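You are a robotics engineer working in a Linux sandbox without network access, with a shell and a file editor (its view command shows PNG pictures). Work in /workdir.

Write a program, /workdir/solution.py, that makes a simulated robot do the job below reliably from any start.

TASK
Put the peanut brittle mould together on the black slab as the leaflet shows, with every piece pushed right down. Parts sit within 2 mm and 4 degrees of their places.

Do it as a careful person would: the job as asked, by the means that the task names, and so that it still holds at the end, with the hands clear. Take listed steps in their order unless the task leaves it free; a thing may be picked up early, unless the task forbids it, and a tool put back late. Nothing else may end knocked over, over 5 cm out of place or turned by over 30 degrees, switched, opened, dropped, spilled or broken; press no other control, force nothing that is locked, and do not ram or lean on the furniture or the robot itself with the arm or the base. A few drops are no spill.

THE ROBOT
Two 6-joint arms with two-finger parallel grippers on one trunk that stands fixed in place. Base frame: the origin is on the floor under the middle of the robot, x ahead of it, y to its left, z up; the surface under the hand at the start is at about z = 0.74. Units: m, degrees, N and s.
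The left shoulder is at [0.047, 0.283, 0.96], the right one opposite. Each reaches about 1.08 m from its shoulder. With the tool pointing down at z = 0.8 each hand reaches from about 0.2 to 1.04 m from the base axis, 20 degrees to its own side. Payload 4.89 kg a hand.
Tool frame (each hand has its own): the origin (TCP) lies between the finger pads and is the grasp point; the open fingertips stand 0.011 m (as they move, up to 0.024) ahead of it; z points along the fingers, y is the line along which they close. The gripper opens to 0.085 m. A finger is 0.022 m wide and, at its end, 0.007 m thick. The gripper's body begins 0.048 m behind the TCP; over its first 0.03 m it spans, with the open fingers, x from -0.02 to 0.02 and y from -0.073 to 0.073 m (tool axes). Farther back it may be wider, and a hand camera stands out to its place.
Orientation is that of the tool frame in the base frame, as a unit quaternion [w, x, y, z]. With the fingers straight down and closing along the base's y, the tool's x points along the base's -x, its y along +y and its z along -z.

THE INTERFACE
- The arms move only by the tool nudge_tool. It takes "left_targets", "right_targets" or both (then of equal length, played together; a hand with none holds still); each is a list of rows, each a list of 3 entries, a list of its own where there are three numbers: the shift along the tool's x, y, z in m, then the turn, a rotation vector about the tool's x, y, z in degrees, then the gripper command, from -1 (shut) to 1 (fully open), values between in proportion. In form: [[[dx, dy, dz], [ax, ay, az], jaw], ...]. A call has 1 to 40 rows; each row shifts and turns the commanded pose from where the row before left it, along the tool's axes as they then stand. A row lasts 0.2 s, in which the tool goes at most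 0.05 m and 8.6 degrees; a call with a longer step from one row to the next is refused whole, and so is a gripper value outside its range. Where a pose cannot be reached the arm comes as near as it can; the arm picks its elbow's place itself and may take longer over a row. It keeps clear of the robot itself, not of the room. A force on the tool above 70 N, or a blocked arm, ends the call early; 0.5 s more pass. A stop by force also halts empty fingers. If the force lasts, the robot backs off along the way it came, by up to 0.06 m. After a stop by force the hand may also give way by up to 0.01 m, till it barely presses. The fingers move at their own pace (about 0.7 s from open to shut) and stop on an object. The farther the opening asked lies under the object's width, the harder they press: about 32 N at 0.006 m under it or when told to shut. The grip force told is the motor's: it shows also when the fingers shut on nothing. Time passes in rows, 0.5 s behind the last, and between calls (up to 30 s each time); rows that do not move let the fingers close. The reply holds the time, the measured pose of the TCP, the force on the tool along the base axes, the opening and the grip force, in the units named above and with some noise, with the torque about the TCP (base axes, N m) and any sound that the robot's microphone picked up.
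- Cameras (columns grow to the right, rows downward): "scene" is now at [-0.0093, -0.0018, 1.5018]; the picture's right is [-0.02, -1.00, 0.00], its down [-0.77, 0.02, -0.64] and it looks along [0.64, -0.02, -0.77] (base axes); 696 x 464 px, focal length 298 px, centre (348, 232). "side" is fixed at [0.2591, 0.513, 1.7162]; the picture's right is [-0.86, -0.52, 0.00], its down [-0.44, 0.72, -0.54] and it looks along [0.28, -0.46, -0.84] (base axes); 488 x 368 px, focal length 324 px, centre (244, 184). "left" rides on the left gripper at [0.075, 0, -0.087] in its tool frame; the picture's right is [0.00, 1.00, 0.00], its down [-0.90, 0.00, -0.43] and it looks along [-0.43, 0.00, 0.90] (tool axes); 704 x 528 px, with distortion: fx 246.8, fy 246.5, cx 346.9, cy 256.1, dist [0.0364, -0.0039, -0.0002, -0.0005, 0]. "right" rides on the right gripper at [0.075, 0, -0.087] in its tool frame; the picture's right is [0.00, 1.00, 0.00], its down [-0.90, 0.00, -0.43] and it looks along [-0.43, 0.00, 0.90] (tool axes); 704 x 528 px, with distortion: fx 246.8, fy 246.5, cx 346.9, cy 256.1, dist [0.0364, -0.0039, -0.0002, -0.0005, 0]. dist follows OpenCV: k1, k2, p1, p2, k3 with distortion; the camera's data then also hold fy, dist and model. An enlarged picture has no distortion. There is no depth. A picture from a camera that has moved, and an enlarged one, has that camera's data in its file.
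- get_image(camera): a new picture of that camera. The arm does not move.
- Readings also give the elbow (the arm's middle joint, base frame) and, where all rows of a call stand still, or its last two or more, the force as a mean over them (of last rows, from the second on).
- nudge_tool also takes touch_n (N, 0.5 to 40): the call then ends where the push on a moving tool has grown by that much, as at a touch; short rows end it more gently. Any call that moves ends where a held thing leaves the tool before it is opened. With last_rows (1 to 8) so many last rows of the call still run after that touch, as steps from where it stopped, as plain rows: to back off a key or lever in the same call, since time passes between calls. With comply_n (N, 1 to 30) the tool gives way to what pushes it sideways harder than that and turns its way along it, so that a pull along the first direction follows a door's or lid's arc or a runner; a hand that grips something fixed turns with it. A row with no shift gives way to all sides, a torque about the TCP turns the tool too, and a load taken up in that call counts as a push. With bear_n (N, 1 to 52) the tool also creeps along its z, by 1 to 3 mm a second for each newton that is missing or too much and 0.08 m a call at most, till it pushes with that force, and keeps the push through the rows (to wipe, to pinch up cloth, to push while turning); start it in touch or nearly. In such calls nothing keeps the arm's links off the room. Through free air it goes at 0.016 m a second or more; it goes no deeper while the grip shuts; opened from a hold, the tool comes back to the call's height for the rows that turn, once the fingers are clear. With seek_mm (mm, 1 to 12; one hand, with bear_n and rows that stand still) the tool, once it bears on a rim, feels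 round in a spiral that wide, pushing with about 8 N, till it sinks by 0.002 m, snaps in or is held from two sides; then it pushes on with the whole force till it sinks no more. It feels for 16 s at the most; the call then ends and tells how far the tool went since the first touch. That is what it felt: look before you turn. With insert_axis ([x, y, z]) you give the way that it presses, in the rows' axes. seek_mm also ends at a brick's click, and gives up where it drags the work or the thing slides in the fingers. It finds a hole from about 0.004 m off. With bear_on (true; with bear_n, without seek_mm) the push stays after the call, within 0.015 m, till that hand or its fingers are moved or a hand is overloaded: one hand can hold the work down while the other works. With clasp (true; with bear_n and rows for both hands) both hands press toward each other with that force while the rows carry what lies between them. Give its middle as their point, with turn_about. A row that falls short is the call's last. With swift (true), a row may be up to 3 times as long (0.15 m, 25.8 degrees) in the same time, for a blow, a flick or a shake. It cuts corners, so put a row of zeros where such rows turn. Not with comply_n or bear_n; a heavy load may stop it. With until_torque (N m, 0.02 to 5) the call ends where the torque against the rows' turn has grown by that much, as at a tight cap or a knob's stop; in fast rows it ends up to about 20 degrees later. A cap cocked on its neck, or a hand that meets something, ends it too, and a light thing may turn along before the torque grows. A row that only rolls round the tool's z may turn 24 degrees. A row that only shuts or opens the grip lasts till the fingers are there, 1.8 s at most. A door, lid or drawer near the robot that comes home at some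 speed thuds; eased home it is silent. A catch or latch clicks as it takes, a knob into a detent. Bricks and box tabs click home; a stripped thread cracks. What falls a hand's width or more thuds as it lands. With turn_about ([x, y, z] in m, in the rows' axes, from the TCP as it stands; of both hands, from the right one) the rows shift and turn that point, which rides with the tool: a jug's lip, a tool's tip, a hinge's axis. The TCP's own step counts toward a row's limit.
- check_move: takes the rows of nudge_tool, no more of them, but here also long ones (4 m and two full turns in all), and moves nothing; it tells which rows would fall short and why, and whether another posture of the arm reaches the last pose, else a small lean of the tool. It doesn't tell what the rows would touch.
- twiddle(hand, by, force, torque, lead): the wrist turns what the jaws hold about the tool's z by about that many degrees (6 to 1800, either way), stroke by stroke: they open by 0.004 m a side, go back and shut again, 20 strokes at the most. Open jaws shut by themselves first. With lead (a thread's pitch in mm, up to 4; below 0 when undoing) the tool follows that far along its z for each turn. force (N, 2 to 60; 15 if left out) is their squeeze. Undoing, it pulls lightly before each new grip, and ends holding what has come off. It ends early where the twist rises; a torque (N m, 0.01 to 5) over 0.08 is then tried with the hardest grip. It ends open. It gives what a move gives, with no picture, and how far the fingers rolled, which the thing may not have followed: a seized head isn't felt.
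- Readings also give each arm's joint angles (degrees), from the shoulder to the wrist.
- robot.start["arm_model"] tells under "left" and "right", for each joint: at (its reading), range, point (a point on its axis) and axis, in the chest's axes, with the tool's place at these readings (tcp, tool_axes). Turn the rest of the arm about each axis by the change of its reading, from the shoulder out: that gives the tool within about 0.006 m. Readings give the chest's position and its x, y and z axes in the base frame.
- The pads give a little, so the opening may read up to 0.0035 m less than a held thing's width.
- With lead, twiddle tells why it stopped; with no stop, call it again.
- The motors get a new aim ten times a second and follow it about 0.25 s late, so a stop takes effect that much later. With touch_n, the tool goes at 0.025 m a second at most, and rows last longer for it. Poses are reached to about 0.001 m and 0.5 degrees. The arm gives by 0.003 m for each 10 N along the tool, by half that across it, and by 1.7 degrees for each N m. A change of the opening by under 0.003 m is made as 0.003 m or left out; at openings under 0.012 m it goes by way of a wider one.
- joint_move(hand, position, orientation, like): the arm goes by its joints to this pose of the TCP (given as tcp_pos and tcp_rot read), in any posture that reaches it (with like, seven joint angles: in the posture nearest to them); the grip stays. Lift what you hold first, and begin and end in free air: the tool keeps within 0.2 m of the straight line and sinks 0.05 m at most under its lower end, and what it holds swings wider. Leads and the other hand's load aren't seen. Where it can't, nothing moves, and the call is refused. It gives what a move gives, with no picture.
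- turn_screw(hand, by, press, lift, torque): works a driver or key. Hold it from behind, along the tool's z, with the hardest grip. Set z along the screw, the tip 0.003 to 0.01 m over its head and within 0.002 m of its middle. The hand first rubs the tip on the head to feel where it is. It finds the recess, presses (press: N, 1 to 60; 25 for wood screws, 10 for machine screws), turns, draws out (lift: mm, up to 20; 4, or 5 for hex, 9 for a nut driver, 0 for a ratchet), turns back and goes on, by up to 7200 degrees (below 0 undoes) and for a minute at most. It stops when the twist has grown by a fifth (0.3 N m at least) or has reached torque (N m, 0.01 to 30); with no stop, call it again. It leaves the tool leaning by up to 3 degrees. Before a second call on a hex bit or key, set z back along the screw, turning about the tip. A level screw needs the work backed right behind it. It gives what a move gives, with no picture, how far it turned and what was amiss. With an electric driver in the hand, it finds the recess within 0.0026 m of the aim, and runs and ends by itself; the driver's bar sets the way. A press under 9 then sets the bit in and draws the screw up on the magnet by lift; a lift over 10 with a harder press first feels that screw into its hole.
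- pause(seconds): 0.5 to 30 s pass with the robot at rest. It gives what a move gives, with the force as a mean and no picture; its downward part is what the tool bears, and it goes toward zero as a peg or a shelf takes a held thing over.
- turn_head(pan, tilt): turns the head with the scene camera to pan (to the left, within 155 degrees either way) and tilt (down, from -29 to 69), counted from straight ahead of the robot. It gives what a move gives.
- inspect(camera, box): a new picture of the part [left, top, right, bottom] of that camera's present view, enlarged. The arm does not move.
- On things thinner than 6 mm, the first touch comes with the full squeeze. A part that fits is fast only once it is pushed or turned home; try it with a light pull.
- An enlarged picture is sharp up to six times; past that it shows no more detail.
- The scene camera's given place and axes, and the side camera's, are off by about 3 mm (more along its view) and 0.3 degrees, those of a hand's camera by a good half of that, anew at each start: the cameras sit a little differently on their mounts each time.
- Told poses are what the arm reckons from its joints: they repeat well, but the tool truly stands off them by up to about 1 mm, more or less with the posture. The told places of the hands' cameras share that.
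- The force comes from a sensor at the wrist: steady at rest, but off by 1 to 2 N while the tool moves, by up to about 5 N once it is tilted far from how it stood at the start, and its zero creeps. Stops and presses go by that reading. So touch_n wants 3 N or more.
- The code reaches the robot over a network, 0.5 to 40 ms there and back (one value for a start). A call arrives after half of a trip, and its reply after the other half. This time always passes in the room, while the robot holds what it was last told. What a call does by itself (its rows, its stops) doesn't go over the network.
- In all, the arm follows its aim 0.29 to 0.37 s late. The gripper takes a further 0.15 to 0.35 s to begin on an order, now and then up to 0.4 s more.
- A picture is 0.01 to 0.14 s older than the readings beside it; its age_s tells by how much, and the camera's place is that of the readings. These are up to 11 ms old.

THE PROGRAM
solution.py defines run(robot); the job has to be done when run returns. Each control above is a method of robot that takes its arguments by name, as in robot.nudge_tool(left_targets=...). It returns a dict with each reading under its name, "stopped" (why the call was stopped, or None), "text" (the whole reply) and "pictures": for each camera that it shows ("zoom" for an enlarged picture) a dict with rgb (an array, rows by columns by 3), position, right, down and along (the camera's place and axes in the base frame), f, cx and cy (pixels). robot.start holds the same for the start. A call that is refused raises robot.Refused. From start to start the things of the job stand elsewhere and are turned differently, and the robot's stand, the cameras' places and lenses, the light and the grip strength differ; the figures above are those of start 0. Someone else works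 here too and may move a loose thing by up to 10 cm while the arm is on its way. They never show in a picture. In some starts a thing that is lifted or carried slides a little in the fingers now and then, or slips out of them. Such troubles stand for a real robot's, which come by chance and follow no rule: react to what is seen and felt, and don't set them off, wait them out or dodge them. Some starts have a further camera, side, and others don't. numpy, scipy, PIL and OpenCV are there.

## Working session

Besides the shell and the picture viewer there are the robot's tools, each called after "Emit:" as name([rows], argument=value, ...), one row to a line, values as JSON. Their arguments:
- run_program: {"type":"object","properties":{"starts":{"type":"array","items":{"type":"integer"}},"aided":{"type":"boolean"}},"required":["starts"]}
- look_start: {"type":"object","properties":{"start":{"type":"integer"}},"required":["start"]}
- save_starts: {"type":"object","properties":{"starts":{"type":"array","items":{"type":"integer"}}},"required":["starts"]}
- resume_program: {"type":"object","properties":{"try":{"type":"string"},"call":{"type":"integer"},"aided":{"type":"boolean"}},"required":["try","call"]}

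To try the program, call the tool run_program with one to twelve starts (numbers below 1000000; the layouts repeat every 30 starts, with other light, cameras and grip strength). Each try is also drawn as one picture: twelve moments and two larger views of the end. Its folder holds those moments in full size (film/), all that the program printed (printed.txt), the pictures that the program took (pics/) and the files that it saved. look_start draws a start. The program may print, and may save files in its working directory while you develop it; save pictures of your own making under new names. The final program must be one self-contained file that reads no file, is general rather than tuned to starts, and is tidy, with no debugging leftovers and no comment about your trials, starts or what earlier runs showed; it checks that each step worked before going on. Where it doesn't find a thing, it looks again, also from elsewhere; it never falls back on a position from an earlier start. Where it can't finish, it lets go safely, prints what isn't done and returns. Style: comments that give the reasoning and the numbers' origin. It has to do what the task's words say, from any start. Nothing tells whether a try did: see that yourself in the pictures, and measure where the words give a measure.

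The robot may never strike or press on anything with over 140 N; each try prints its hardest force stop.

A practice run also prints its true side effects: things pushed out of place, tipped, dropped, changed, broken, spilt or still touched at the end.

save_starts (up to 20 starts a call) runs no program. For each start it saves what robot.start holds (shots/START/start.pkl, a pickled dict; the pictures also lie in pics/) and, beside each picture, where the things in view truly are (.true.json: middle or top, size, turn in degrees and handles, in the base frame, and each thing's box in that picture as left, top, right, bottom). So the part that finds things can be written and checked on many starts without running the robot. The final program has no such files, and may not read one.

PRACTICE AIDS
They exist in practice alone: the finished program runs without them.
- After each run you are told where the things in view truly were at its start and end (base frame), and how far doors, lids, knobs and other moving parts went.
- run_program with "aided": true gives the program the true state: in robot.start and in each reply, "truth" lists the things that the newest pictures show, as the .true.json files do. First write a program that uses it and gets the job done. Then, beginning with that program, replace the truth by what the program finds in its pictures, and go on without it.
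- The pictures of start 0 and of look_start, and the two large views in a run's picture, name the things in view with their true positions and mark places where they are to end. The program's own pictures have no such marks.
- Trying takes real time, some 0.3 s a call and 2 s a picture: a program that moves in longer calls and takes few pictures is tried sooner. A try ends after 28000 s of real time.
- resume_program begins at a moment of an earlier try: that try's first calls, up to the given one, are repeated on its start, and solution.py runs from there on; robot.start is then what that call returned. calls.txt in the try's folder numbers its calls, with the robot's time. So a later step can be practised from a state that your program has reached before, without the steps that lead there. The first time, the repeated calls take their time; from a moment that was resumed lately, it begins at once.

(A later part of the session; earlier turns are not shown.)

```bash
cd /workdir; cat dev/src/a_base.py dev/src/b_shapes.py dev/src/e_grasp.py
```

```text
"""Put the peanut brittle mould together on the slab, in the leaflet's order.

Every piece is found by fitting its edge model to hand camera pictures, picked up, stood upright
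by a handover where it lies on its side, lined up over its seat while both hand cameras watch,
pushed down, and measured again.  Lengths are in metres, angles in degrees, poses 4x4 matrices.
"""
import collections
import copy
import itertools

import cv2
import numpy as np
from scipy.spatial.transform import Rotation

MM = 0.001
X, Y, Z = np.eye(3)


class Trouble(Exception):
    """A step did not work out; `where` is the place that needs a new look before the next try."""

    def __init__(self, what, where=None):
        super().__init__(what)
        self.where = where


# ------------------------------------------------------------------------------------- geometry

def unit(v):
    return v / np.linalg.norm(v, axis=-1, keepdims=True)


def turn(vector):
    """Rotation matrix of a rotation vector in degrees."""
    return cv2.Rodrigues(np.radians(np.asarray(vector, float)))[0]


def turn_of(R):
    """Rotation vector in degrees of a rotation matrix."""
    return Rotation.from_matrix(R).as_rotvec(degrees=True)


def pose(p=(0, 0, 0), R=np.eye(3)):
    T = np.eye(4)
    T[:3, :3], T[:3, 3] = R, p
    return T


def inverse(T):
    return pose(-T[:3, :3].T @ T[:3, 3], T[:3, :3].T)


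def apply(T, points):
    return np.asarray(points) @ T[:3, :3].T + T[:3, 3]


def shifted(T, by):
    """The pose T moved along the base axes."""
    return pose(by) @ T


def gap_between(A, B):
    """Distance and angle between two poses."""
    return np.linalg.norm(A[:3, 3] - B[:3, 3]), np.linalg.norm(turn_of(A[:3, :3].T @ B[:3, :3]))


def swing(a, b):
    """The smallest rotation that takes the unit vector a to b."""
    axis = np.cross(a, b)
    sine = np.linalg.norm(axis)
    return turn(axis / max(sine, 1e-12) * np.degrees(np.arctan2(sine, a @ b)))


def heading(v):
    return np.degrees(np.arctan2(v[1], v[0]))


def wrap(angle, period=360):
    return (angle + period / 2) % period - period / 2


DOWN = np.diag([-1.0, 1.0, -1.0])  # fingers down, the hand's camera on the robot's side


def pointing(yaw=0.0, along=-Z):
    """Tool orientation: DOWN turned about the vertical, then swung to point along a direction."""
    return swing(-Z, unit(np.asarray(along, float))) @ turn(Z * yaw) @ DOWN


def yaw_of(R):
    """The yaw that `pointing` needs to give R."""
    return heading(swing(-Z, R[:, 2]).T @ -R[:, 0])


# --------------------------------------------------------------------------------------- shapes
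# Sizes were measured in enlarged pictures of the parts.  In a piece's own frame x runs along it,
# y through its thickness and z up, as it stands in the mould.

TABLE_Z = 0.740
HEIGHT = 28 * MM                  # of every piece
PIN_X, PIN_Y, PIN_HEIGHT = 127 * MM, 73 * MM, 20 * MM
WALL_X, LONG_Y = 108.5 * MM, 21 * MM
SHORT_XS = 35 * MM * np.arange(-2, 3)
NARROW, WIDE = 4.2 * MM, 11.2 * MM  # slots: 0.6 mm of play to each side of a 3 or 10 mm piece


def box(centre, half, R=np.eye(3)):
    return pose(centre, R), np.array(half, float)


TABLE = box((0.6, 0, TABLE_Z - 0.1), (2, 2, 0.1))


class Shape:
    """A solid as boxes (for hiding and for collisions) and as points on its edges (for fitting).

    Each edge point has the edge's direction and the normals of the two faces that meet there.
    """

    def __init__(self, name, half, wooden=False, rounding=0.0):
        self.name, self.half, self.wooden, self.rounding = name, np.array(half) * MM, wooden, rounding
        self.boxes, self.notches = [], []
        self.edges = np.zeros((0, 4, 3))

    def add_edge(self, a, b, normal_a, normal_b):
        length = np.linalg.norm(b - a)
        # Short edges alone fix a piece lengthwise, so they get more points; corners are blurred.
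        count = int(np.ceil(length / ((4 if length > 20 * MM else 1.5) * MM)))
        rim = min(0.3, (0.8 * MM + 1.5 * self.rounding) / length)
        rows = [[a + t * (b - a), unit(b - a), normal_a, normal_b] for t in np.linspace(rim, 1 - rim, count)]
        self.edges = np.concatenate([self.edges, rows])

    def add_circle(self, centre, radius, face, wall_sign):
        for angle in range(0, 360, 20):
            out = turn(Z * angle)[:, 0]
            row = [centre + radius * out, np.cross(Z, out), face, wall_sign * out]
            self.edges = np.concatenate([self.edges, [row]])

    def extrude(self, across, depth=0.0, upper=(), lower=()):
        """Build the solid from its outline in x and `across`, with (x, width) notches in two sides."""
        v, w = np.eye(3)[across], np.eye(3)[3 - across]
        hx, hv, hw = self.half[0], self.half[across], self.half[3 - across]
        outline, self.notches = [], [x for x, _ in (*upper, *lower)]
        for side, notches in ((-1, lower), (1, upper)):  # anticlockwise
            outline.append((side * hx, side * hv))
            for x, width in sorted(notches, reverse=side > 0):
                first, last, floor = x + side * width / 2, x - side * width / 2, side * (hv - depth)
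                outline += [(first, side * hv), (first, floor), (last, floor), (last, side * hv)]
            outline.append((-side * hx, side * hv))
        corners = np.array([x * X + y * v for x, y in outline])
        runs = unit(np.roll(corners, -1, axis=0) - corners)
        normals = np.outer(runs @ v, X) - np.outer(runs @ X, v)
        for i, a in enumerate(corners):
            b = corners[(i + 1) % len(corners)]
            for side in (-1, 1):
                self.add_edge(a + side * hw * w, b + side * hw * w, normals[i], side * w)
            if runs[i - 1] @ normals[i] > 0:  # inner corners hardly show
                self.add_edge(a - hw * w, a + hw * w, normals[i - 1], normals[i])
        cuts = np.unique(corners[:, 0])
        for first, last in zip(cuts, cuts[1:]):
            mid = (first + last) / 2
            top, foot = (hv - depth * any(abs(mid - x) < width / 2 for x, width in notches)
                         for notches in (upper, lower))
            self.boxes.append(box(mid * X + (top - foot) / 2 * v,
                                  (last - first) / 2 * X + (top + foot) / 2 * v + hw * w))
        return self

    def add_racks(self, xs, y, thickness):
        """The four small blocks that hold a piece upright on a board, at each of the xs (all in mm)."""
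        for x, a, b in itertools.product(xs, (-1, 1), (-1, 1)):
            self.boxes.append(box(np.array([x + a * (thickness / 2 + 3), b * y, 10.5]) * MM, np.array([2.5, 5, 5.5]) * MM))


def make_shapes():
    for_short = [(x, NARROW) for x in SHORT_XS]
    for_long = [(y, NARROW) for y in (-LONG_Y, LONG_Y)]
    for_walls = [(x, WIDE) for x in (-WALL_X, WALL_X)]
    rail = Shape("rail", (138, 10, 14), wooden=True).extrude(1, 6 * MM, upper=for_short + for_walls)
    wall = Shape("end wall", (68.4, 5, 14), wooden=True).extrude(2, HEIGHT / 2, upper=for_long)
    long = Shape("long divider", (121, 1.5, 14)).extrude(2, HEIGHT / 2, upper=for_short, lower=for_walls)
    short = Shape("short divider", (68.4, 1.5, 14)).extrude(2, HEIGHT / 2, lower=for_long)
    slab = Shape("slab", (150, 100, 9), rounding=1.5 * MM).extrude(1)
    for a, b in itertools.product((-1, 1), repeat=2):
        rail.add_circle(a * PIN_X * X + b * HEIGHT / 2 * Z, 4.6 * MM, b * Z, -1)
    rail_board = Shape("rail board", (100, 150, 5), rounding=1.5 * MM).extrude(1)
    divider_board = Shape("divider board", (140, 85, 5), rounding=1.5 * MM).extrude(1)
    rail_board.add_racks((30, 74), 88, 3)
    divider_board.add_racks(range(-120, 37, 39), 52, 3)
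    divider_board.add_racks((77, 119), 52, 10)
    return rail, wall, long, short, slab, rail_board, divider_board


RAIL, WALL, LONG, SHORT, SLAB, RAIL_BOARD, DIVIDER_BOARD = make_shapes()
PINS = [box((a * PIN_X, b * PIN_Y, SLAB.half[2] + PIN_HEIGHT / 2), (3.5 * MM, 3.5 * MM, PIN_HEIGHT / 2))
        for a, b in itertools.product((-1, 1), repeat=2)]
CORNERS = np.array(list(itertools.product((-1, 1), repeat=3)))


class Body:
    """A shape at a pose in the base frame."""

    def __init__(self, shape, T):
        self.shape, self.T, self.merit = shape, T, 0

    @property
    def centre(self):
        return self.T[:3, 3]

    @property
    def corners(self):
        return apply(self.T, CORNERS * self.shape.half)

    def boxes(self):
        return placed(self.T, self.shape.boxes)


def envelope(body, margin):
    """A plain block round a body, to keep a fit away from that body's edges."""
    shape = Shape("envelope", (body.shape.half + margin) / MM)
    shape.boxes = [box((0, 0, 0), shape.half)]
    return Body(shape, body.T)


def fingertip(gap):
    """How far the fingertips stand ahead of the TCP: they swing on links 57.5 mm long."""
    return np.sqrt(0.0575 ** 2 - (gap / 2 - 0.0057) ** 2) - 0.033


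def gripper_boxes(gap):
    """The gripper in its tool frame: the two pads first, then the links and the body."""
    tip, y = fingertip(gap), gap / 2

    def link(side, a, b, half_width, half_thickness):
        a, b = np.array([0, side * a[0], a[1]]), np.array([0, side * b[0], b[1]])
        run = unit(b - a)
        return box((a + b) / 2, (half_width, half_thickness, np.linalg.norm(b - a) / 2 + half_thickness / 2),
                   np.column_stack([X, np.cross(run, X), run]))

    knuckle = (y + 0.0255, tip - 0.051)
    elbow = (0.0555 + 0.08 * gap, -0.0635 - 0.28 * gap)
    boxes = [box((0, side * (y + 0.0035), tip - 0.019), (0.011, 0.0035, 0.019)) for side in (-1, 1)]
    for side in (-1, 1):
        # A finger's back slopes out by 0.45 mm for each mm from its tip.
        boxes += [link(side, (y + 0.0045, tip - 0.003), (y + 0.026, tip - 0.051), 0.011, 0.003),
                  link(side, (y + 0.007, tip - 0.022), (y + 0.009, tip - 0.045), 0.009, 0.006),
                  link(side, (y + 0.009, tip - 0.042), knuckle, 0.0135, 0.007),
                  link(side, knuckle, elbow, 0.0135, 0.007),
                  link(side, (y + 0.0075, tip - 0.0445), (0.0132, -0.0775), 0.0195, 0.006),
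                  link(side, elbow, (0.03, -0.0835), 0.0135, 0.007)]
    return boxes + [box((0, 0, -0.08), (0.03, 0.04, 0.017)), box((0, 0, -0.16), (0.038, 0.04, 0.07))]


def make_pads():
    """The sharp edges of the fully open pads that the hand's camera sees, in the tool frame."""
    pads = Shape("pads", (11, 50, 26))
    for side in (-1, 1):
        for ends in (((-11, 42.8, -24), (-11, 42.8, 5)), ((11, 43.9, -24), (11, 43.9, 4)),
                     ((11, 49.35, -24), (11, 49.35, -3)), ((-5, 42.8, 11.3), (5, 42.8, 11.3)),
                     ((-10, 42.8, -26), (10, 42.8, -26))):
            pads.add_edge(*(np.array(ends) * (MM, side * MM, MM)), -side * Y, -side * Y)
    return pads


PADS = make_pads()


def placed(T, boxes):
    return [(T @ frame, half) for frame, half in boxes]


def clearance(these, those, enough=0.03):
    """The least gap between two sets of boxes, by separating axes; `enough` where it is wider."""
    (A, a), (B, b) = ([np.array(column) for column in zip(*boxes)] for boxes in (these, those))
    between = B[None, :, :3, 3] - A[:, None, :3, 3]
    outside = (np.abs(np.einsum("ijk,jkl->ijl", between, B[:, :3, :3])) - b).max(-1)
    i, j = np.nonzero(outside - np.linalg.norm(a, axis=1)[:, None] < enough)
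    if not len(i):
        return enough
    U, V = A[i, :3, :3].transpose(0, 2, 1), B[j, :3, :3].transpose(0, 2, 1)
    axes = np.concatenate([U, V, unit(np.cross(U[:, :, None], V[:, None]).reshape(-1, 9, 3) + 1e-9)], axis=1)
    span = sum((np.abs(axes @ W.transpose(0, 2, 1)) * half[:, None]).sum(-1) for W, half in ((U, a[i]), (V, b[j])))
    return min(enough, (np.abs((axes * between[i, j, None]).sum(-1)) - span).max(1).min())




# --------------------------------------------------------------------------------------- grasps
# A hold is the tool's pose in a piece's frame, a grip the piece's pose in the tool's frame.

DEEP = 19.5 * MM   # fingertips this far down the piece still stay 8 mm above the slab
GROUND = 3 * MM    # fingertips planned this close over a piece's lowest edge feel their way down
APART = 45 * MM    # two grippers on one piece: their links are 39 mm wide
# How far from its middle a piece may be held on its way into the mould.  A short divider's
# fingers must pass between the long ones, which leave them 8 mm to either side.
OFF_MIDDLE = {RAIL: 62 * MM, WALL: 22 * MM, LONG: 47 * MM, SHORT: 5 * MM}

Grasp = collections.namedtuple("Grasp", "cost hold opening grounded")


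def width_between_pads(shape, grip):
    return 2 * shape.half[np.abs(grip[1, :3]).argmax()]


def hold_on(shape, face, along, camera_side, depth):
    """The hold that comes down on a face, with the fingertips `depth` beyond it."""
    x, z = camera_side * X, -face
    y = np.cross(z, x)
    back = np.abs(face) @ shape.half - depth + fingertip(2 * np.abs(y) @ shape.half)
    return pose(along * X + back * face, np.column_stack([x, y, z]))


def face_held(grip):
    """The face of the piece that looks toward the hand."""
    axis = 1 + np.abs(grip[2, 1:3]).argmax()
    return -np.sign(grip[2, axis]) * np.eye(3)[axis]


def is_top(shape, face):
    return face[2] > 0.5 or (shape is RAIL and face[2] < -0.5)  # a rail is the same either way up


def ready_for_seat(shape, grip):
    """Held square by its top, near its middle, and with the fingertips some mm short of its foot."""
    along, _, height = np.abs(inverse(grip)[:3, 3])
    return is_top(shape, face_held(grip)) and along < OFF_MIDDLE[shape] and height > 15 * MM and abs(grip[2, 0]) < 0.15


def askew(shape, hold):
    """Whether the pads may fail to turn the piece square: thin edges at over 8 degrees, wood at over 16."""
    return np.abs(hold[:3, 1]).max() < (0.96 if shape.wooden else 0.99)


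def squared(grip, axis):
    """The grip once the pads have shut across an axis of the piece: they centre it and turn it square."""
    pinch = grip[:3, 3] - grip[:3, 0] * grip[0, 3] / grip[0, 0]  # where its axis passes the pads
    R = swing(grip[:3, axis] * np.sign(grip[1, axis]), Y)
    return pose(pinch * (1, 0, 1), R) @ pose(-pinch) @ grip


def grounded_hold(piece, along, camera_side):
    """The cost and the hold that go straight down to the ground round a lying piece, however it is tilted."""
    shape, up = piece.shape, unit(piece.T[2, :3] * (0, 1, 1))
    hold = hold_on(shape, up, along, camera_side, 2 * np.abs(up) @ shape.half - GROUND)
    cost = 1 + 6 * askew(shape, hold)
    if shape.wooden:
        return cost, hold
    # Level fingertips ride up over a 3 mm edge, but their corners bite.  So the wrist leans outward;
    # the corners should miss the slots, and bear only 0.06 N m of the weight's lever.
    out = -camera_side if along < 0 else camera_side
    corner = np.array([out * 11 * MM, 0, fingertip(HEIGHT)])
    hold = hold @ pose(corner - out * 7 * MM * X, turn(-out * 20 * Y)) @ pose(-corner)
    return cost + 3 * any(abs(along - x) < 7 * MM for x in shape.notches) + abs(along) * shape.half[0] / 0.0018, hold


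def grasps(piece, hand, racked):
    """All the ways to take a piece from above, the cheapest first."""
    shape, R = piece.shape, piece.T[:3, :3]
    reach = int((shape.half[0] - 0.012) / MM)
    places = [s * MM for s in (0, 10, 20, 27, 35, 46, 56, 72, 90, 110) if s <= reach]
    options = []
    for face, along, camera_side in itertools.product((Y, -Y, Z, -Z), {*places, *(-s for s in places)}, (1, -1)):
        if (R @ face)[2] < 0.6:
            continue
        yaw = abs(yaw_of(R @ hold_on(shape, face, 0, camera_side, 0)[:3, :3]))
        best = 27 * MM * camera_side * (shape is LONG)  # there the camera still sees its end
        cost = 3 * (1 - (R @ face)[2]) + (yaw / 180) ** 3 + abs(along - best) / 0.06
        if is_top(shape, face):
            cost += 8 * (abs(along) > OFF_MIDDLE[shape] - MM)  # two handovers to mend that
        elif abs(face[1]):
            cost += 4 + max(APART - abs(along), 0) / 0.02 + 8 * (APART - abs(along) > OFF_MIDDLE[shape] - MM)
            # With its top toward the other hand the wrist needn't go to its stop for the handover.
            cost += 0.9 * (shape is not RAIL and camera_side * face[1] * hand.outward < 0)
        else:
            cost += 8
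        width, pivot = 2 * shape.half[2 if face[1] else 1], pose(along * X)
        # Wood is turned square by the pads, so the hand may lean; a rack would jam, and come along.
        leans = (0, -5, 5, -10, 10, -15, 15) if shape.wooden and not racked else (0,)
        depths = (DEEP, 15 * MM) + (8 * MM, 5 * MM) * int(abs(face[1]))
        holds = [((DEEP - depth) / 0.02 + (lean / 9) ** 2,
                  pivot @ pose(R=turn(X * lean)) @ inverse(pivot) @ hold_on(shape, face, along, camera_side, depth), False)
                 for depth in depths for lean in leans]
        if face[1] and (R @ face)[2] > 0.71:
            holds.append((*grounded_hold(piece, along, camera_side), True))
        options += [Grasp(cost + extra + 0.006 / slack, hold, width + slack, grounded)
                    for extra, hold, grounded in holds for slack in (16 * MM, 10 * MM, 6 * MM)]
    return sorted(options, key=lambda grasp: grasp.cost)
```

```bash
cd /workdir; cat dev/src/e_arm.py dev/src/f_job.py
```

```text
# ----------------------------------------------------------------------------------------- arms

class Chain:
    """An arm's kinematics, to know beforehand which poses and which ways round it can manage."""

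    def __init__(self, model, chest):
        used = [i for i, axis in enumerate(model["axis"]) if np.any(axis)]
        self.used = used
        self.y_limit = np.inf  # for the joints' middles, where a wall stands beside the arm
        self.at = np.array(model["at"])[used]
        self.low, self.high = np.array(model["range"])[used].T
        self.points = apply(chest, np.array(model["point"])[used])
        self.axes = unit(np.array(model["axis"])[used]) @ chest[:3, :3].T
        self.tool = chest @ pose(model["tcp"], turn(turn_of(np.array(model["tool_axes"]).T)))

    def forward(self, q):
        """Tool pose, and a point on and the direction of each joint's axis."""
        T, points, axes = np.eye(4), [], []
        for point, axis, angle in zip(self.points, self.axes, q - self.at):
            points.append(apply(T, point))
            axes.append(T[:3, :3] @ axis)
            R = turn(axis * angle)
            T = T @ pose(point - R @ point, R)
        return T @ self.tool, np.array(points), np.array(axes)

    def solve(self, goal, q):
        """Joint angles for a pose close to that of q, and the room that they leave.

        That is the least of the degrees to a joint's stop and of half the millimetres to y_limit.
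        """
        for _ in range(12):
            T, points, axes = self.forward(q)
            error = np.r_[goal[:3, 3] - T[:3, 3], np.radians(turn_of(goal[:3, :3] @ T[:3, :3].T))]
            if np.abs(error).max() < 1e-3:
                return q, min(*(q - self.low), *(self.high - q), *(self.y_limit - points[2:, 1]) / (2 * MM))
            J = np.vstack([np.cross(axes, T[:3, 3] - points).T, axes.T])
            q = q + np.degrees(np.linalg.solve(J.T @ J + 1e-5 * np.eye(6), J.T @ error)).clip(-20, 20)
        return q, -np.inf


def between(A, B, spin, step, step_angle):
    """Poses from A to B on a straight line that starts and ends gently; the yaw changes by spin."""
    a, b = A[:3, :3], B[:3, :3]
    lean_a, lean_b = (turn_of(swing(-Z, R[:, 2])) for R in (a, b))
    rows = max(gap_between(A, B)[0] / step, np.hypot(spin, np.linalg.norm(lean_b - lean_a)) / step_angle)
    weights = np.ones(int(rows) + 1)
    if rows > 2:
        weights = np.r_[0.3, 0.7, weights[1:], 0.7, 0.3]
    return [pose(A[:3, 3] + t * (B[:3, 3] - A[:3, 3]),
                 turn(lean_a + t * (lean_b - lean_a)) @ turn(Z * (yaw_of(a) + t * spin)) @ DOWN)
            for t in np.cumsum(weights) / weights.sum()]


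CAMERA_BOX = box((0.06, 0, -0.11), (0.035, 0.025, 0.025))
FULL_GAP = 0.085


class Hand:
    """One arm with its gripper and camera.  `readings` is shared between the two hands."""

    def __init__(self, robot, side, readings):
        self.robot, self.side, self.readings = robot, side, readings
        self.outward = 1 if side == "left" else -1
        chest = pose(readings["chest position"], np.array(readings["chest axes"]).T)
        self.chain = Chain(readings["arm_model"][side], chest)
        self.opening = FULL_GAP       # as commanded
        self.lens = readings["pictures"][side]
        self.told_mount = inverse(self.pose) @ camera_pose(self.lens)
        self.correction = np.eye(4)   # from the camera's told pose to its true one
        self.cast = 1.0               # the camera's colour cast
        self.held, self.grip = None, None  # the piece in the fingers and its pose in the tool frame

    @property
    def pose(self):
        w, x, y, z = self.readings[self.side + "_tcp_rot"]
        return pose(self.readings[self.side + "_tcp_pos"], Rotation.from_quat((x, y, z, w)).as_matrix())

    @property
    def joints(self):
        return np.array(self.readings[self.side + "_joint angles"])[self.chain.used]

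    @property
    def gap(self):
        return self.readings[self.side + "_finger_gap"]

    @property
    def load(self):
        """Force and torque in the tool frame, after a call that ended in still rows."""
        return np.array([self.readings[self.side + key] for key in ("_mean force", "_torque")]) @ self.pose[:3, :3]

    @property
    def mount(self):
        return self.told_mount @ self.correction

    def boxes(self):
        """Gripper, camera and held piece in the tool frame."""
        load = placed(self.grip, self.held.shape.boxes) if self.held else []
        return gripper_boxes(max(self.gap, self.opening)) + [CAMERA_BOX] + load

    def plan(self, goals, step=0.04, start=None, spare=4):
        """Row poses through the goals and the joint angles at the end; None if the arm can't do it.

        A way keeps `spare` room to the arm's limits, or what it has now, for the small moves at its end.
        """
        A, q = start or (self.pose, self.joints)
        poses, spare = [], min(spare, self.chain.solve(A, q)[1] - 0.5)
        for B in goals:
            short = wrap(yaw_of(B[:3, :3]) - yaw_of(A[:3, :3]))
            for spin in (short, short - np.copysign(360, short)):  # the wrist has stops at 175
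                leg, end = between(A, B, spin, step, 8.0), q
                for T in leg:
                    end, room = self.chain.solve(T, end)
                    if room <= spare:
                        break
                else:
                    break
            else:
                return None
            poses += leg
            A, q = B, end
        return poses, q

    def note(self, reply):
        """Take in a reply; a piece that has left the fingers is trouble."""
        self.readings.update(reply)
        if self.held:
            self.held.T = self.pose @ self.grip
            # A held 3 mm divider reads 2.9 mm.
            if self.gap < 0.4 * width_between_pads(self.held.shape, self.grip) or "left the tool" in (reply["stopped"] or ""):
                piece, self.held = self.held, None
                raise Trouble(f"a {piece.shape.name} slipped out of the fingers", piece.centre)
        return reply["stopped"]

    def play(self, poses, rest=0, **options):
        """Run the rows that lead through the poses, then `rest` still rows.  Returns why it stopped."""
        jaw = float(np.clip(2 * self.opening / FULL_GAP - 1, -1, 1))
        steps = [inverse(A) @ B for A, B in zip([self.pose] + poses, poses)] + [np.eye(4)] * rest
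        rows = [[S[:3, 3].tolist(), turn_of(S[:3, :3]).tolist(), jaw] for S in steps]
        for first in range(0, len(rows), 40):
            stopped = self.note(self.robot.nudge_tool(**{self.side + "_targets": rows[first:first + 40]}, **options))
            if stopped:
                return stopped
        return None

    def move(self, goal, step=0.02, rest=0, **options):
        way = self.plan([goal], step, spare=0)
        if way is None:
            raise Trouble(f"the {self.side} arm cannot reach {goal[:3, 3].round(3)}")
        return self.play(way[0], rest, **options)

    def shift(self, by, **options):
        return self.move(shifted(self.pose, by), **options)

    def feel(self, by, force, step=2 * MM):
        """Go on until something pushes back; the arm's lag adds some 5 N for each mm of a row."""
        rows = int(np.linalg.norm(by) / step) + 1
        way = [shifted(self.pose, by * (k + 1) / rows) for k in range(rows)]
        stopped = self.play(way, touch_n=force)
        if not stopped and gap_between(way[-1], self.pose)[0] > 2 * MM:
            # It still presses.  Rows count from the commanded pose, so bring that back to the hand.
            self.play([self.pose @ inverse(way[-1]) @ self.pose])
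        return stopped

    def set_opening(self, opening):
        self.opening = opening
        self.play([], rest=1)

    def aimed(self, eye, target):
        """The tool pose that puts the camera at `eye`, with the target well clear of the fingers."""
        R = pointing(0, target - eye) @ turn(Y * 9)
        return pose(eye - R @ self.mount[:3, 3], R)

    def picture(self, points=None):
        """An enlarged picture that takes in the points, or the camera's whole view."""
        size = np.array(self.lens["rgb"].shape[1::-1])
        corners = np.array([(0, 0), size])
        if points is not None:
            local = apply(inverse(self.pose @ self.mount), points)
            corners = local[:, :2] / local[:, 2:].clip(0.01) * self.lens["f"] + (self.lens["cx"], self.lens["cy"])
        low = corners.min(0).clip(0, size - 100)
        high = corners.max(0).clip(low + 100, size)
        return self.robot.inspect(camera=self.side, box=[int(v) for v in (*low, *high)])["pictures"]["zoom"]

    def look(self, points=None, hidden_by=()):
        hidden_by = [*hidden_by, *placed(self.pose, gripper_boxes(self.gap))]
        return View(self.picture(points), self.correction, hidden_by, self.cast)

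    def calibrate(self):
        """The camera sits some 2 mm off its told place; the open pads in its picture show how."""
        pads = Body(PADS, self.pose)
        view = View(self.picture(envelope(pads, 0.008).corners))
        self.correction, = fit([(pads, FIXED)], [view], reach=6 * MM, cameras=[(view, (2, 2, 3, 0.05, 0.05, 0.15))])
        log('camera', self.side, (self.correction[:3, 3] / MM).round(1), np.round(support(pads, [view]), 2))
        if min(support(pads, [view])) < 0.45:
            raise Trouble(f"the {self.side} camera does not show the fingers")


# ------------------------------------------------------------------------------------ the table

HIGH = TABLE_Z + 0.33      # a TCP at this height passes over the leaflet, which is 0.265 tall
CARRY_Z = TABLE_Z + 0.065  # a carried piece's lowest point: 19 mm over the mould, and a short fall


class Seat:
    """A piece's place on the slab.

    `bearer` is the kind of piece whose notches take its two ends, and `rim` the height at which it
    meets its guides.  It stands on them if it is `beside` its place: in mm, along and across.
    """

    def __init__(self, shape, x, y, yaw, bearer, rim, beside):
        self.shape, self.bearer, self.rim, self.beside = shape, bearer, rim, np.array([*beside, 0]) * MM
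        self.T = pose((x, y, SLAB.half[2] + HEIGHT / 2), turn(Z * yaw))


# The leaflet's order.  A rail's grooves are on its +y side, so these yaws turn them inward.
SEATS = ([Seat(RAIL, 0, side * PIN_Y, yaw, None, PIN_HEIGHT, (7, 0)) for side, yaw in ((1, 180), (-1, 0))]
         + [Seat(WALL, x, 0, 90, RAIL, HEIGHT, (0, 6)) for x in (-WALL_X, WALL_X)]
         + [Seat(LONG, 0, y, 0, WALL, HEIGHT, (6, 7)) for y in (LONG_Y, -LONG_Y)]
         + [Seat(SHORT, x, 0, 90, RAIL, HEIGHT, (0, 6)) for x in SHORT_XS])


def twins(shape):
    """The turns after which a piece looks the same."""
    return np.eye(4), pose(R=turn((Y if shape is RAIL else Z) * 180))


def patch(centre, half):
    """The corners of a level rectangle, to frame a picture."""
    return centre + CORNERS[::2] * (*half, 0)


class Workplace:
    """What is known to be on the table, how to move among it and how to look at it."""

    def __init__(self, robot):
        self.robot, self.readings = robot, dict(robot.start)
        self.left, self.right = self.hands = [Hand(robot, side, self.readings) for side in ("left", "right")]
        self.room, self.leaflet = [TABLE], []
        self.slab, self.boards, self.loose, self.seated = None, {}, [], {}
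        self.surveys = 0

    def other(self, hand):
        return self.right if hand is self.left else self.left

    def hand_for(self, point):
        """The hand on that side of the slab, unless it is full."""
        hand = self.left if point[1] > self.slab.centre[1] else self.right
        return self.other(hand) if hand.held else hand

    def inmost_first(self):
        """The hands in the order in which they can go back to their own sides."""
        return sorted(self.hands, key=lambda hand: (hand.pose[1, 3] - self.slab.centre[1]) * hand.outward)

    def bodies(self, but=None):
        return [body for body in (self.slab, *self.boards.values(), *self.loose, *self.seated.values())
                if body is not but]

    def obstacles(self, but=None):
        return (self.room + self.leaflet + placed(self.slab.T, PINS)
                + [part for body in self.bodies(but) for part in body.boxes()])

    def missing(self, shape):
        at_hand = [*self.loose, *self.seated.values(), *(hand.held for hand in self.hands if hand.held)]
        return sum(seat.shape is shape for seat in SEATS) - sum(body.shape is shape for body in at_hand)

    # ------------------------------------------------------------------------------------ moving

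    def route(self, hand, goal):
        """The first of some ever higher and wider ways to the goal that touches nothing."""
        start, moving, other = hand.pose, hand.boxes(), self.other(hand)
        fixed = self.obstacles() + placed(other.pose, other.boxes())
        rooms = [clearance(placed(T, moving), fixed) for T in (start, goal)]
        if rooms[1] < 0:
            return None
        ways = [[goal]]
        for z in (TABLE_Z + 0.12, TABLE_Z + 0.2, HIGH):
            up, over = (shifted(T, Z * max(z - T[2, 3], 0)) for T in (start, goal))
            ways += [[up, goal], [over, goal], [up, over, goal],
                     [up, shifted(up, -0.07 * X), shifted(over, -0.07 * X), over, goal]]
        for goals in ways:
            way = hand.plan(goals, 0.03 if hand.held else 0.045)
            if way and all(clearance(placed(T, moving), fixed, 0.012) > min(0.011, *rooms) - MM for T in way[0]):
                return way[0]
        return None

    def travel(self, hand, *goals, rest=0):
        """Go to the first of these poses that can be reached; the arm needs two rows to come to rest."""
        for goal in goals:
            way = hand.plan([goal]) and self.route(hand, goal)
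            if way:
                stopped = hand.play(way, rest)
                if stopped or gap_between(hand.pose, goal)[0] > 0.01:
                    raise Trouble(f"the {hand.side} arm did not get there: {stopped}")
                return
        raise Trouble(f"no way for the {hand.side} arm to {goals[0][:3, 3].round(2)}")

    def park(self, hand):
        """Out of the other hand's way; a piece is kept low, in case it falls."""
        place = np.array([0.42, self.slab.centre[1] + (0.36 if hand is self.left else -0.5),
                          TABLE_Z + 0.12 if hand.held else HIGH])
        if np.linalg.norm(hand.pose[:3, 3] - place) > 0.05:
            self.travel(hand, *(pose(place - hand.outward * less * Y, DOWN) for less in (0, 0.04)))

    def reaches(self, hand, seat):
        """Whether the hand gets to a seat, with room to spare for lining up."""
        place = apply(self.slab.T, seat.T[:3, 3]) + (0.02, -0.045 * hand.outward, 0.08)
        return bool(hand.plan([pose(place, DOWN)], 0.08))

    # ----------------------------------------------------------------------------------- looking

    def view(self, hand, eye, target, half):
        """Look at a patch of the table from `eye`, or from nearer the arm's home if need be."""
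        hand.opening = FULL_GAP
        home = unit(np.array([0.5, 0.2 * hand.outward, HIGH + 0.1]) - eye)
        self.travel(hand, *(hand.aimed(eye + home * by, target) for by in np.arange(0, 0.25, 0.03)), rest=2)
        return hand.look(patch(target, half), self.leaflet)

    def spot_slab(self):
        """Roughly, with the head's camera; with the head turned if the first picture won't do."""
        picture = self.readings["pictures"].get("scene")
        grippers = [(T, half + 0.008) for hand in self.hands for T, half in placed(hand.pose, gripper_boxes(hand.gap))]
        for pan in (0, 20, -20, None):
            self.slab = picture and find_plate(View(picture, hidden_by=grippers), SLAB, blackness, (0.65, 0), (0.35, 0.5))
            if self.slab:
                return
            if pan is None:
                raise Trouble("the slab is nowhere to be seen")
            self.robot.turn_head(pan=pan, tilt=50)
            picture = self.robot.get_image(camera="scene")["pictures"]["scene"]

    def follow_slab(self, guesses, views, reach):
        """Measure the slab from the guess that suits the views best; what is on it has gone along."""
        def measured(guess):
            slab = Body(SLAB, guess)
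            mould = [Body(body.shape, guess @ inverse(self.slab.T) @ body.T) for body in self.seated.values()]
            fit([(slab, ON_TABLE)], views, [*self.boards.values(), *self.loose, *mould], reach)
            for body in mould:
                body.T = slab.T @ inverse(guess) @ body.T
            return sum(sum(support(body, views, mould)) for body in [slab, *mould]), slab, mould

        _, self.slab, mould = max(map(measured, guesses), key=lambda result: result[0])
        for body, moved in zip(self.seated.values(), mould):
            body.T = moved.T

    def find_slab(self, hand):
        """From a wide view above it, which also shows the camera's colour cast: the slab is grey."""
        self.park(self.other(hand))
        hand.opening = FULL_GAP
        self.travel(hand, pose((*self.slab.centre[:2] + (-0.03, 0.06 * hand.outward), HIGH), DOWN), rest=2)
        view = hand.look(hidden_by=self.leaflet)
        found = find_plate(view, SLAB, blackness, self.slab.centre[:2], (0.3, 0.3)) or self.slab
        # An end wall cuts 40 mm off the black patch, so its middle may be off by that much.
        self.follow_slab([self.slab.T] + [found.T @ pose(by * X) for by in (0, -0.02, 0.02, -0.04, 0.04)], [view], 15 * MM)
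        log('slab', show(self.slab), np.round(support(self.slab, [view], self.bodies()), 2))
        if min(support(self.slab, [view], self.bodies())) < 0.25:
            raise Trouble("the slab is not to be seen", self.slab.centre)
        if not self.seated:
            colours, valid, _ = view.overhead(TABLE_Z + 2 * SLAB.half[2], self.slab.centre[:2], (0.06, 0.06), 2 * MM)
            grey = np.median(colours[valid], axis=0) * hand.cast
            hand.cast = grey / grey.mean()
        return view

    def find_room(self, view):
        """The leaflet behind the slab and the wall left of the table; unseen, they count as close."""
        hand, (x, y, _) = self.left, self.slab.centre
        front = free_table(view, self.slab.centre + 0.125 * X, 0, 0.2, 0.1) or x + 0.15
        self.leaflet = [box((front + 0.1, y, TABLE_Z + 0.135), (0.105, 0.27, 0.135))]
        self.travel(hand, pose((x - 0.08, y + 0.28, HIGH), DOWN), rest=2)
        edge = free_table(hand.look(), self.slab.centre + (-0.1, 0.47, 0), 1, 0.4, 0.15) or y + 0.55
        self.room = [TABLE, box((0.6, edge + 0.11, 1), (2, 0.1, 1))]
        hand.chain.y_limit = edge - 0.037  # the wrist's housings are that thick
        log('room', round(front - x, 3), round(edge - y, 3))

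    def find_boards(self, views, centre, settled):
        """The two boards are much alike, so where both shapes claim one place the better fit wins."""
        guesses = [find_plate(views[0], shape, yellowness, centre[:2], (0.3, 0.3))
                   for shape in (RAIL_BOARD, DIVIDER_BOARD) if shape not in settled]
        for board in filter(None, guesses):
            fit([(board, ON_TABLE)], views, reach=12 * MM)
            board.merit = min(support(board, views))
            log('board', show(board), np.round(support(board, views), 2))
            rivals = [other for other in self.boards.values()
                      if other.shape is not board.shape and np.linalg.norm(other.centre - board.centre) < 0.15]
            if board.merit > max([0.42] + [other.merit for other in rivals]):
                self.boards = {other.shape: other for other in [*self.boards.values(), board] if other not in rivals}

    def survey(self, place, half=(0.19, 0.21)):
        """Bring up to date what lies loose in a patch of the table.  Returns the views."""
        centre, hand = np.array([*place[:2], TABLE_Z + 0.02]), self.hand_for(place)
        self.park(self.other(hand))
        # From a triangle, as any straight edge lies well across two of its sides; a new one each time.
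        self.surveys += 1
        views = [self.view(hand, centre + 1.8 * half[1] * (turn(Z * angle) @ (0.26, 0, 1) - 0.1 * X), centre, half)
                 for angle in 47 * self.surveys + np.array([0, 120, 240])]
        keep('survey', views, self)

        def in_patch(body):
            return np.all(np.abs(body.centre - centre)[:2] < np.array(half) - 0.04)

        self.find_boards(views, centre, [shape for shape, board in self.boards.items()
                                         if not in_patch(board) or min(support(board, views, self.bodies())) > 0.4])
        for piece in [piece for piece in self.loose if in_patch(piece)]:
            fit([(piece, SURVEYED)], views, self.bodies())
            piece.merit = merit(piece, views, self.bodies())
            if piece.merit < LIKELY:
                log('   gone', show(piece), round(piece.merit, 1))
                self.loose.remove(piece)
        for piece in find_pieces(views, [shape for shape in OFF_MIDDLE if self.missing(shape) > 0], self.bodies()):
            log('   found', show(piece), round(piece.merit, 1))
            self.loose.append(piece)
        for piece in sorted(self.loose, key=lambda piece: piece.merit):
            if self.missing(piece.shape) < 0:
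                self.loose.remove(piece)
        return views

    def search(self, shape, near):
        """Survey one patch after the other for missing pieces; not for long while others are at hand."""
        places = [self.slab.centre + (dx, dy, 0) for dx, dy in
                  ((0.02, 0.36), (0, 0), (0.02, -0.36), (-0.18, 0.18), (-0.18, -0.18), (0, -0.6))]
        for count, place in enumerate([near, *sorted(places, key=lambda place: np.linalg.norm(place - near))]):
            if not self.missing(shape) or (count > 1 and any(piece.shape is shape for piece in self.loose)):
                return
            self.survey(place)

    # ------------------------------------------------------------------------ checking the mould

    def misfit(self, piece, seat):
        """How far a piece's corners are off their places in the seat, sideways and upward."""
        ideal = CORNERS * piece.shape.half
        offs = [apply(inverse(self.slab.T @ seat.T) @ piece.T @ twin, ideal) - ideal for twin in twins(piece.shape)]
        off = min(offs, key=np.linalg.norm)
        return np.abs(off[:, :2]).max(), off[:, 2].max()

    def shows(self, body, views):
        """Whether the views have its edges, as far as nothing hides them."""
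        return (edge_responses(body, views, self.bodies())[0] - 0.25).sum() >= 0

    def check_mould(self, views):
        """Measure the mould anew; returns the seats that look empty or whose pieces are off."""
        keep('mould', views, self)
        self.follow_slab([self.slab.T], views, 6 * MM)
        for seat, body in self.seated.items():
            body.T = self.slab.T @ seat.T
        fit([(self.slab, UNMOVED)] + [(body, SEATED) for body in self.seated.values()], views, self.bodies(),
            3 * MM, [(view, ARM_ERROR) for view in views])
        log('mould', np.round(support(self.slab, views, self.bodies()), 2), *['%s(%.1f %.1f|%.2f)' % (b.shape.name[0], *np.array(self.misfit(b, s)) / MM, support(b, views, self.bodies())[0]) for s, b in self.seated.items()])
        return [seat for seat, body in self.seated.items()
                if not self.shows(body, views) or self.misfit(body, seat)[0] > 2.8 * MM]
```

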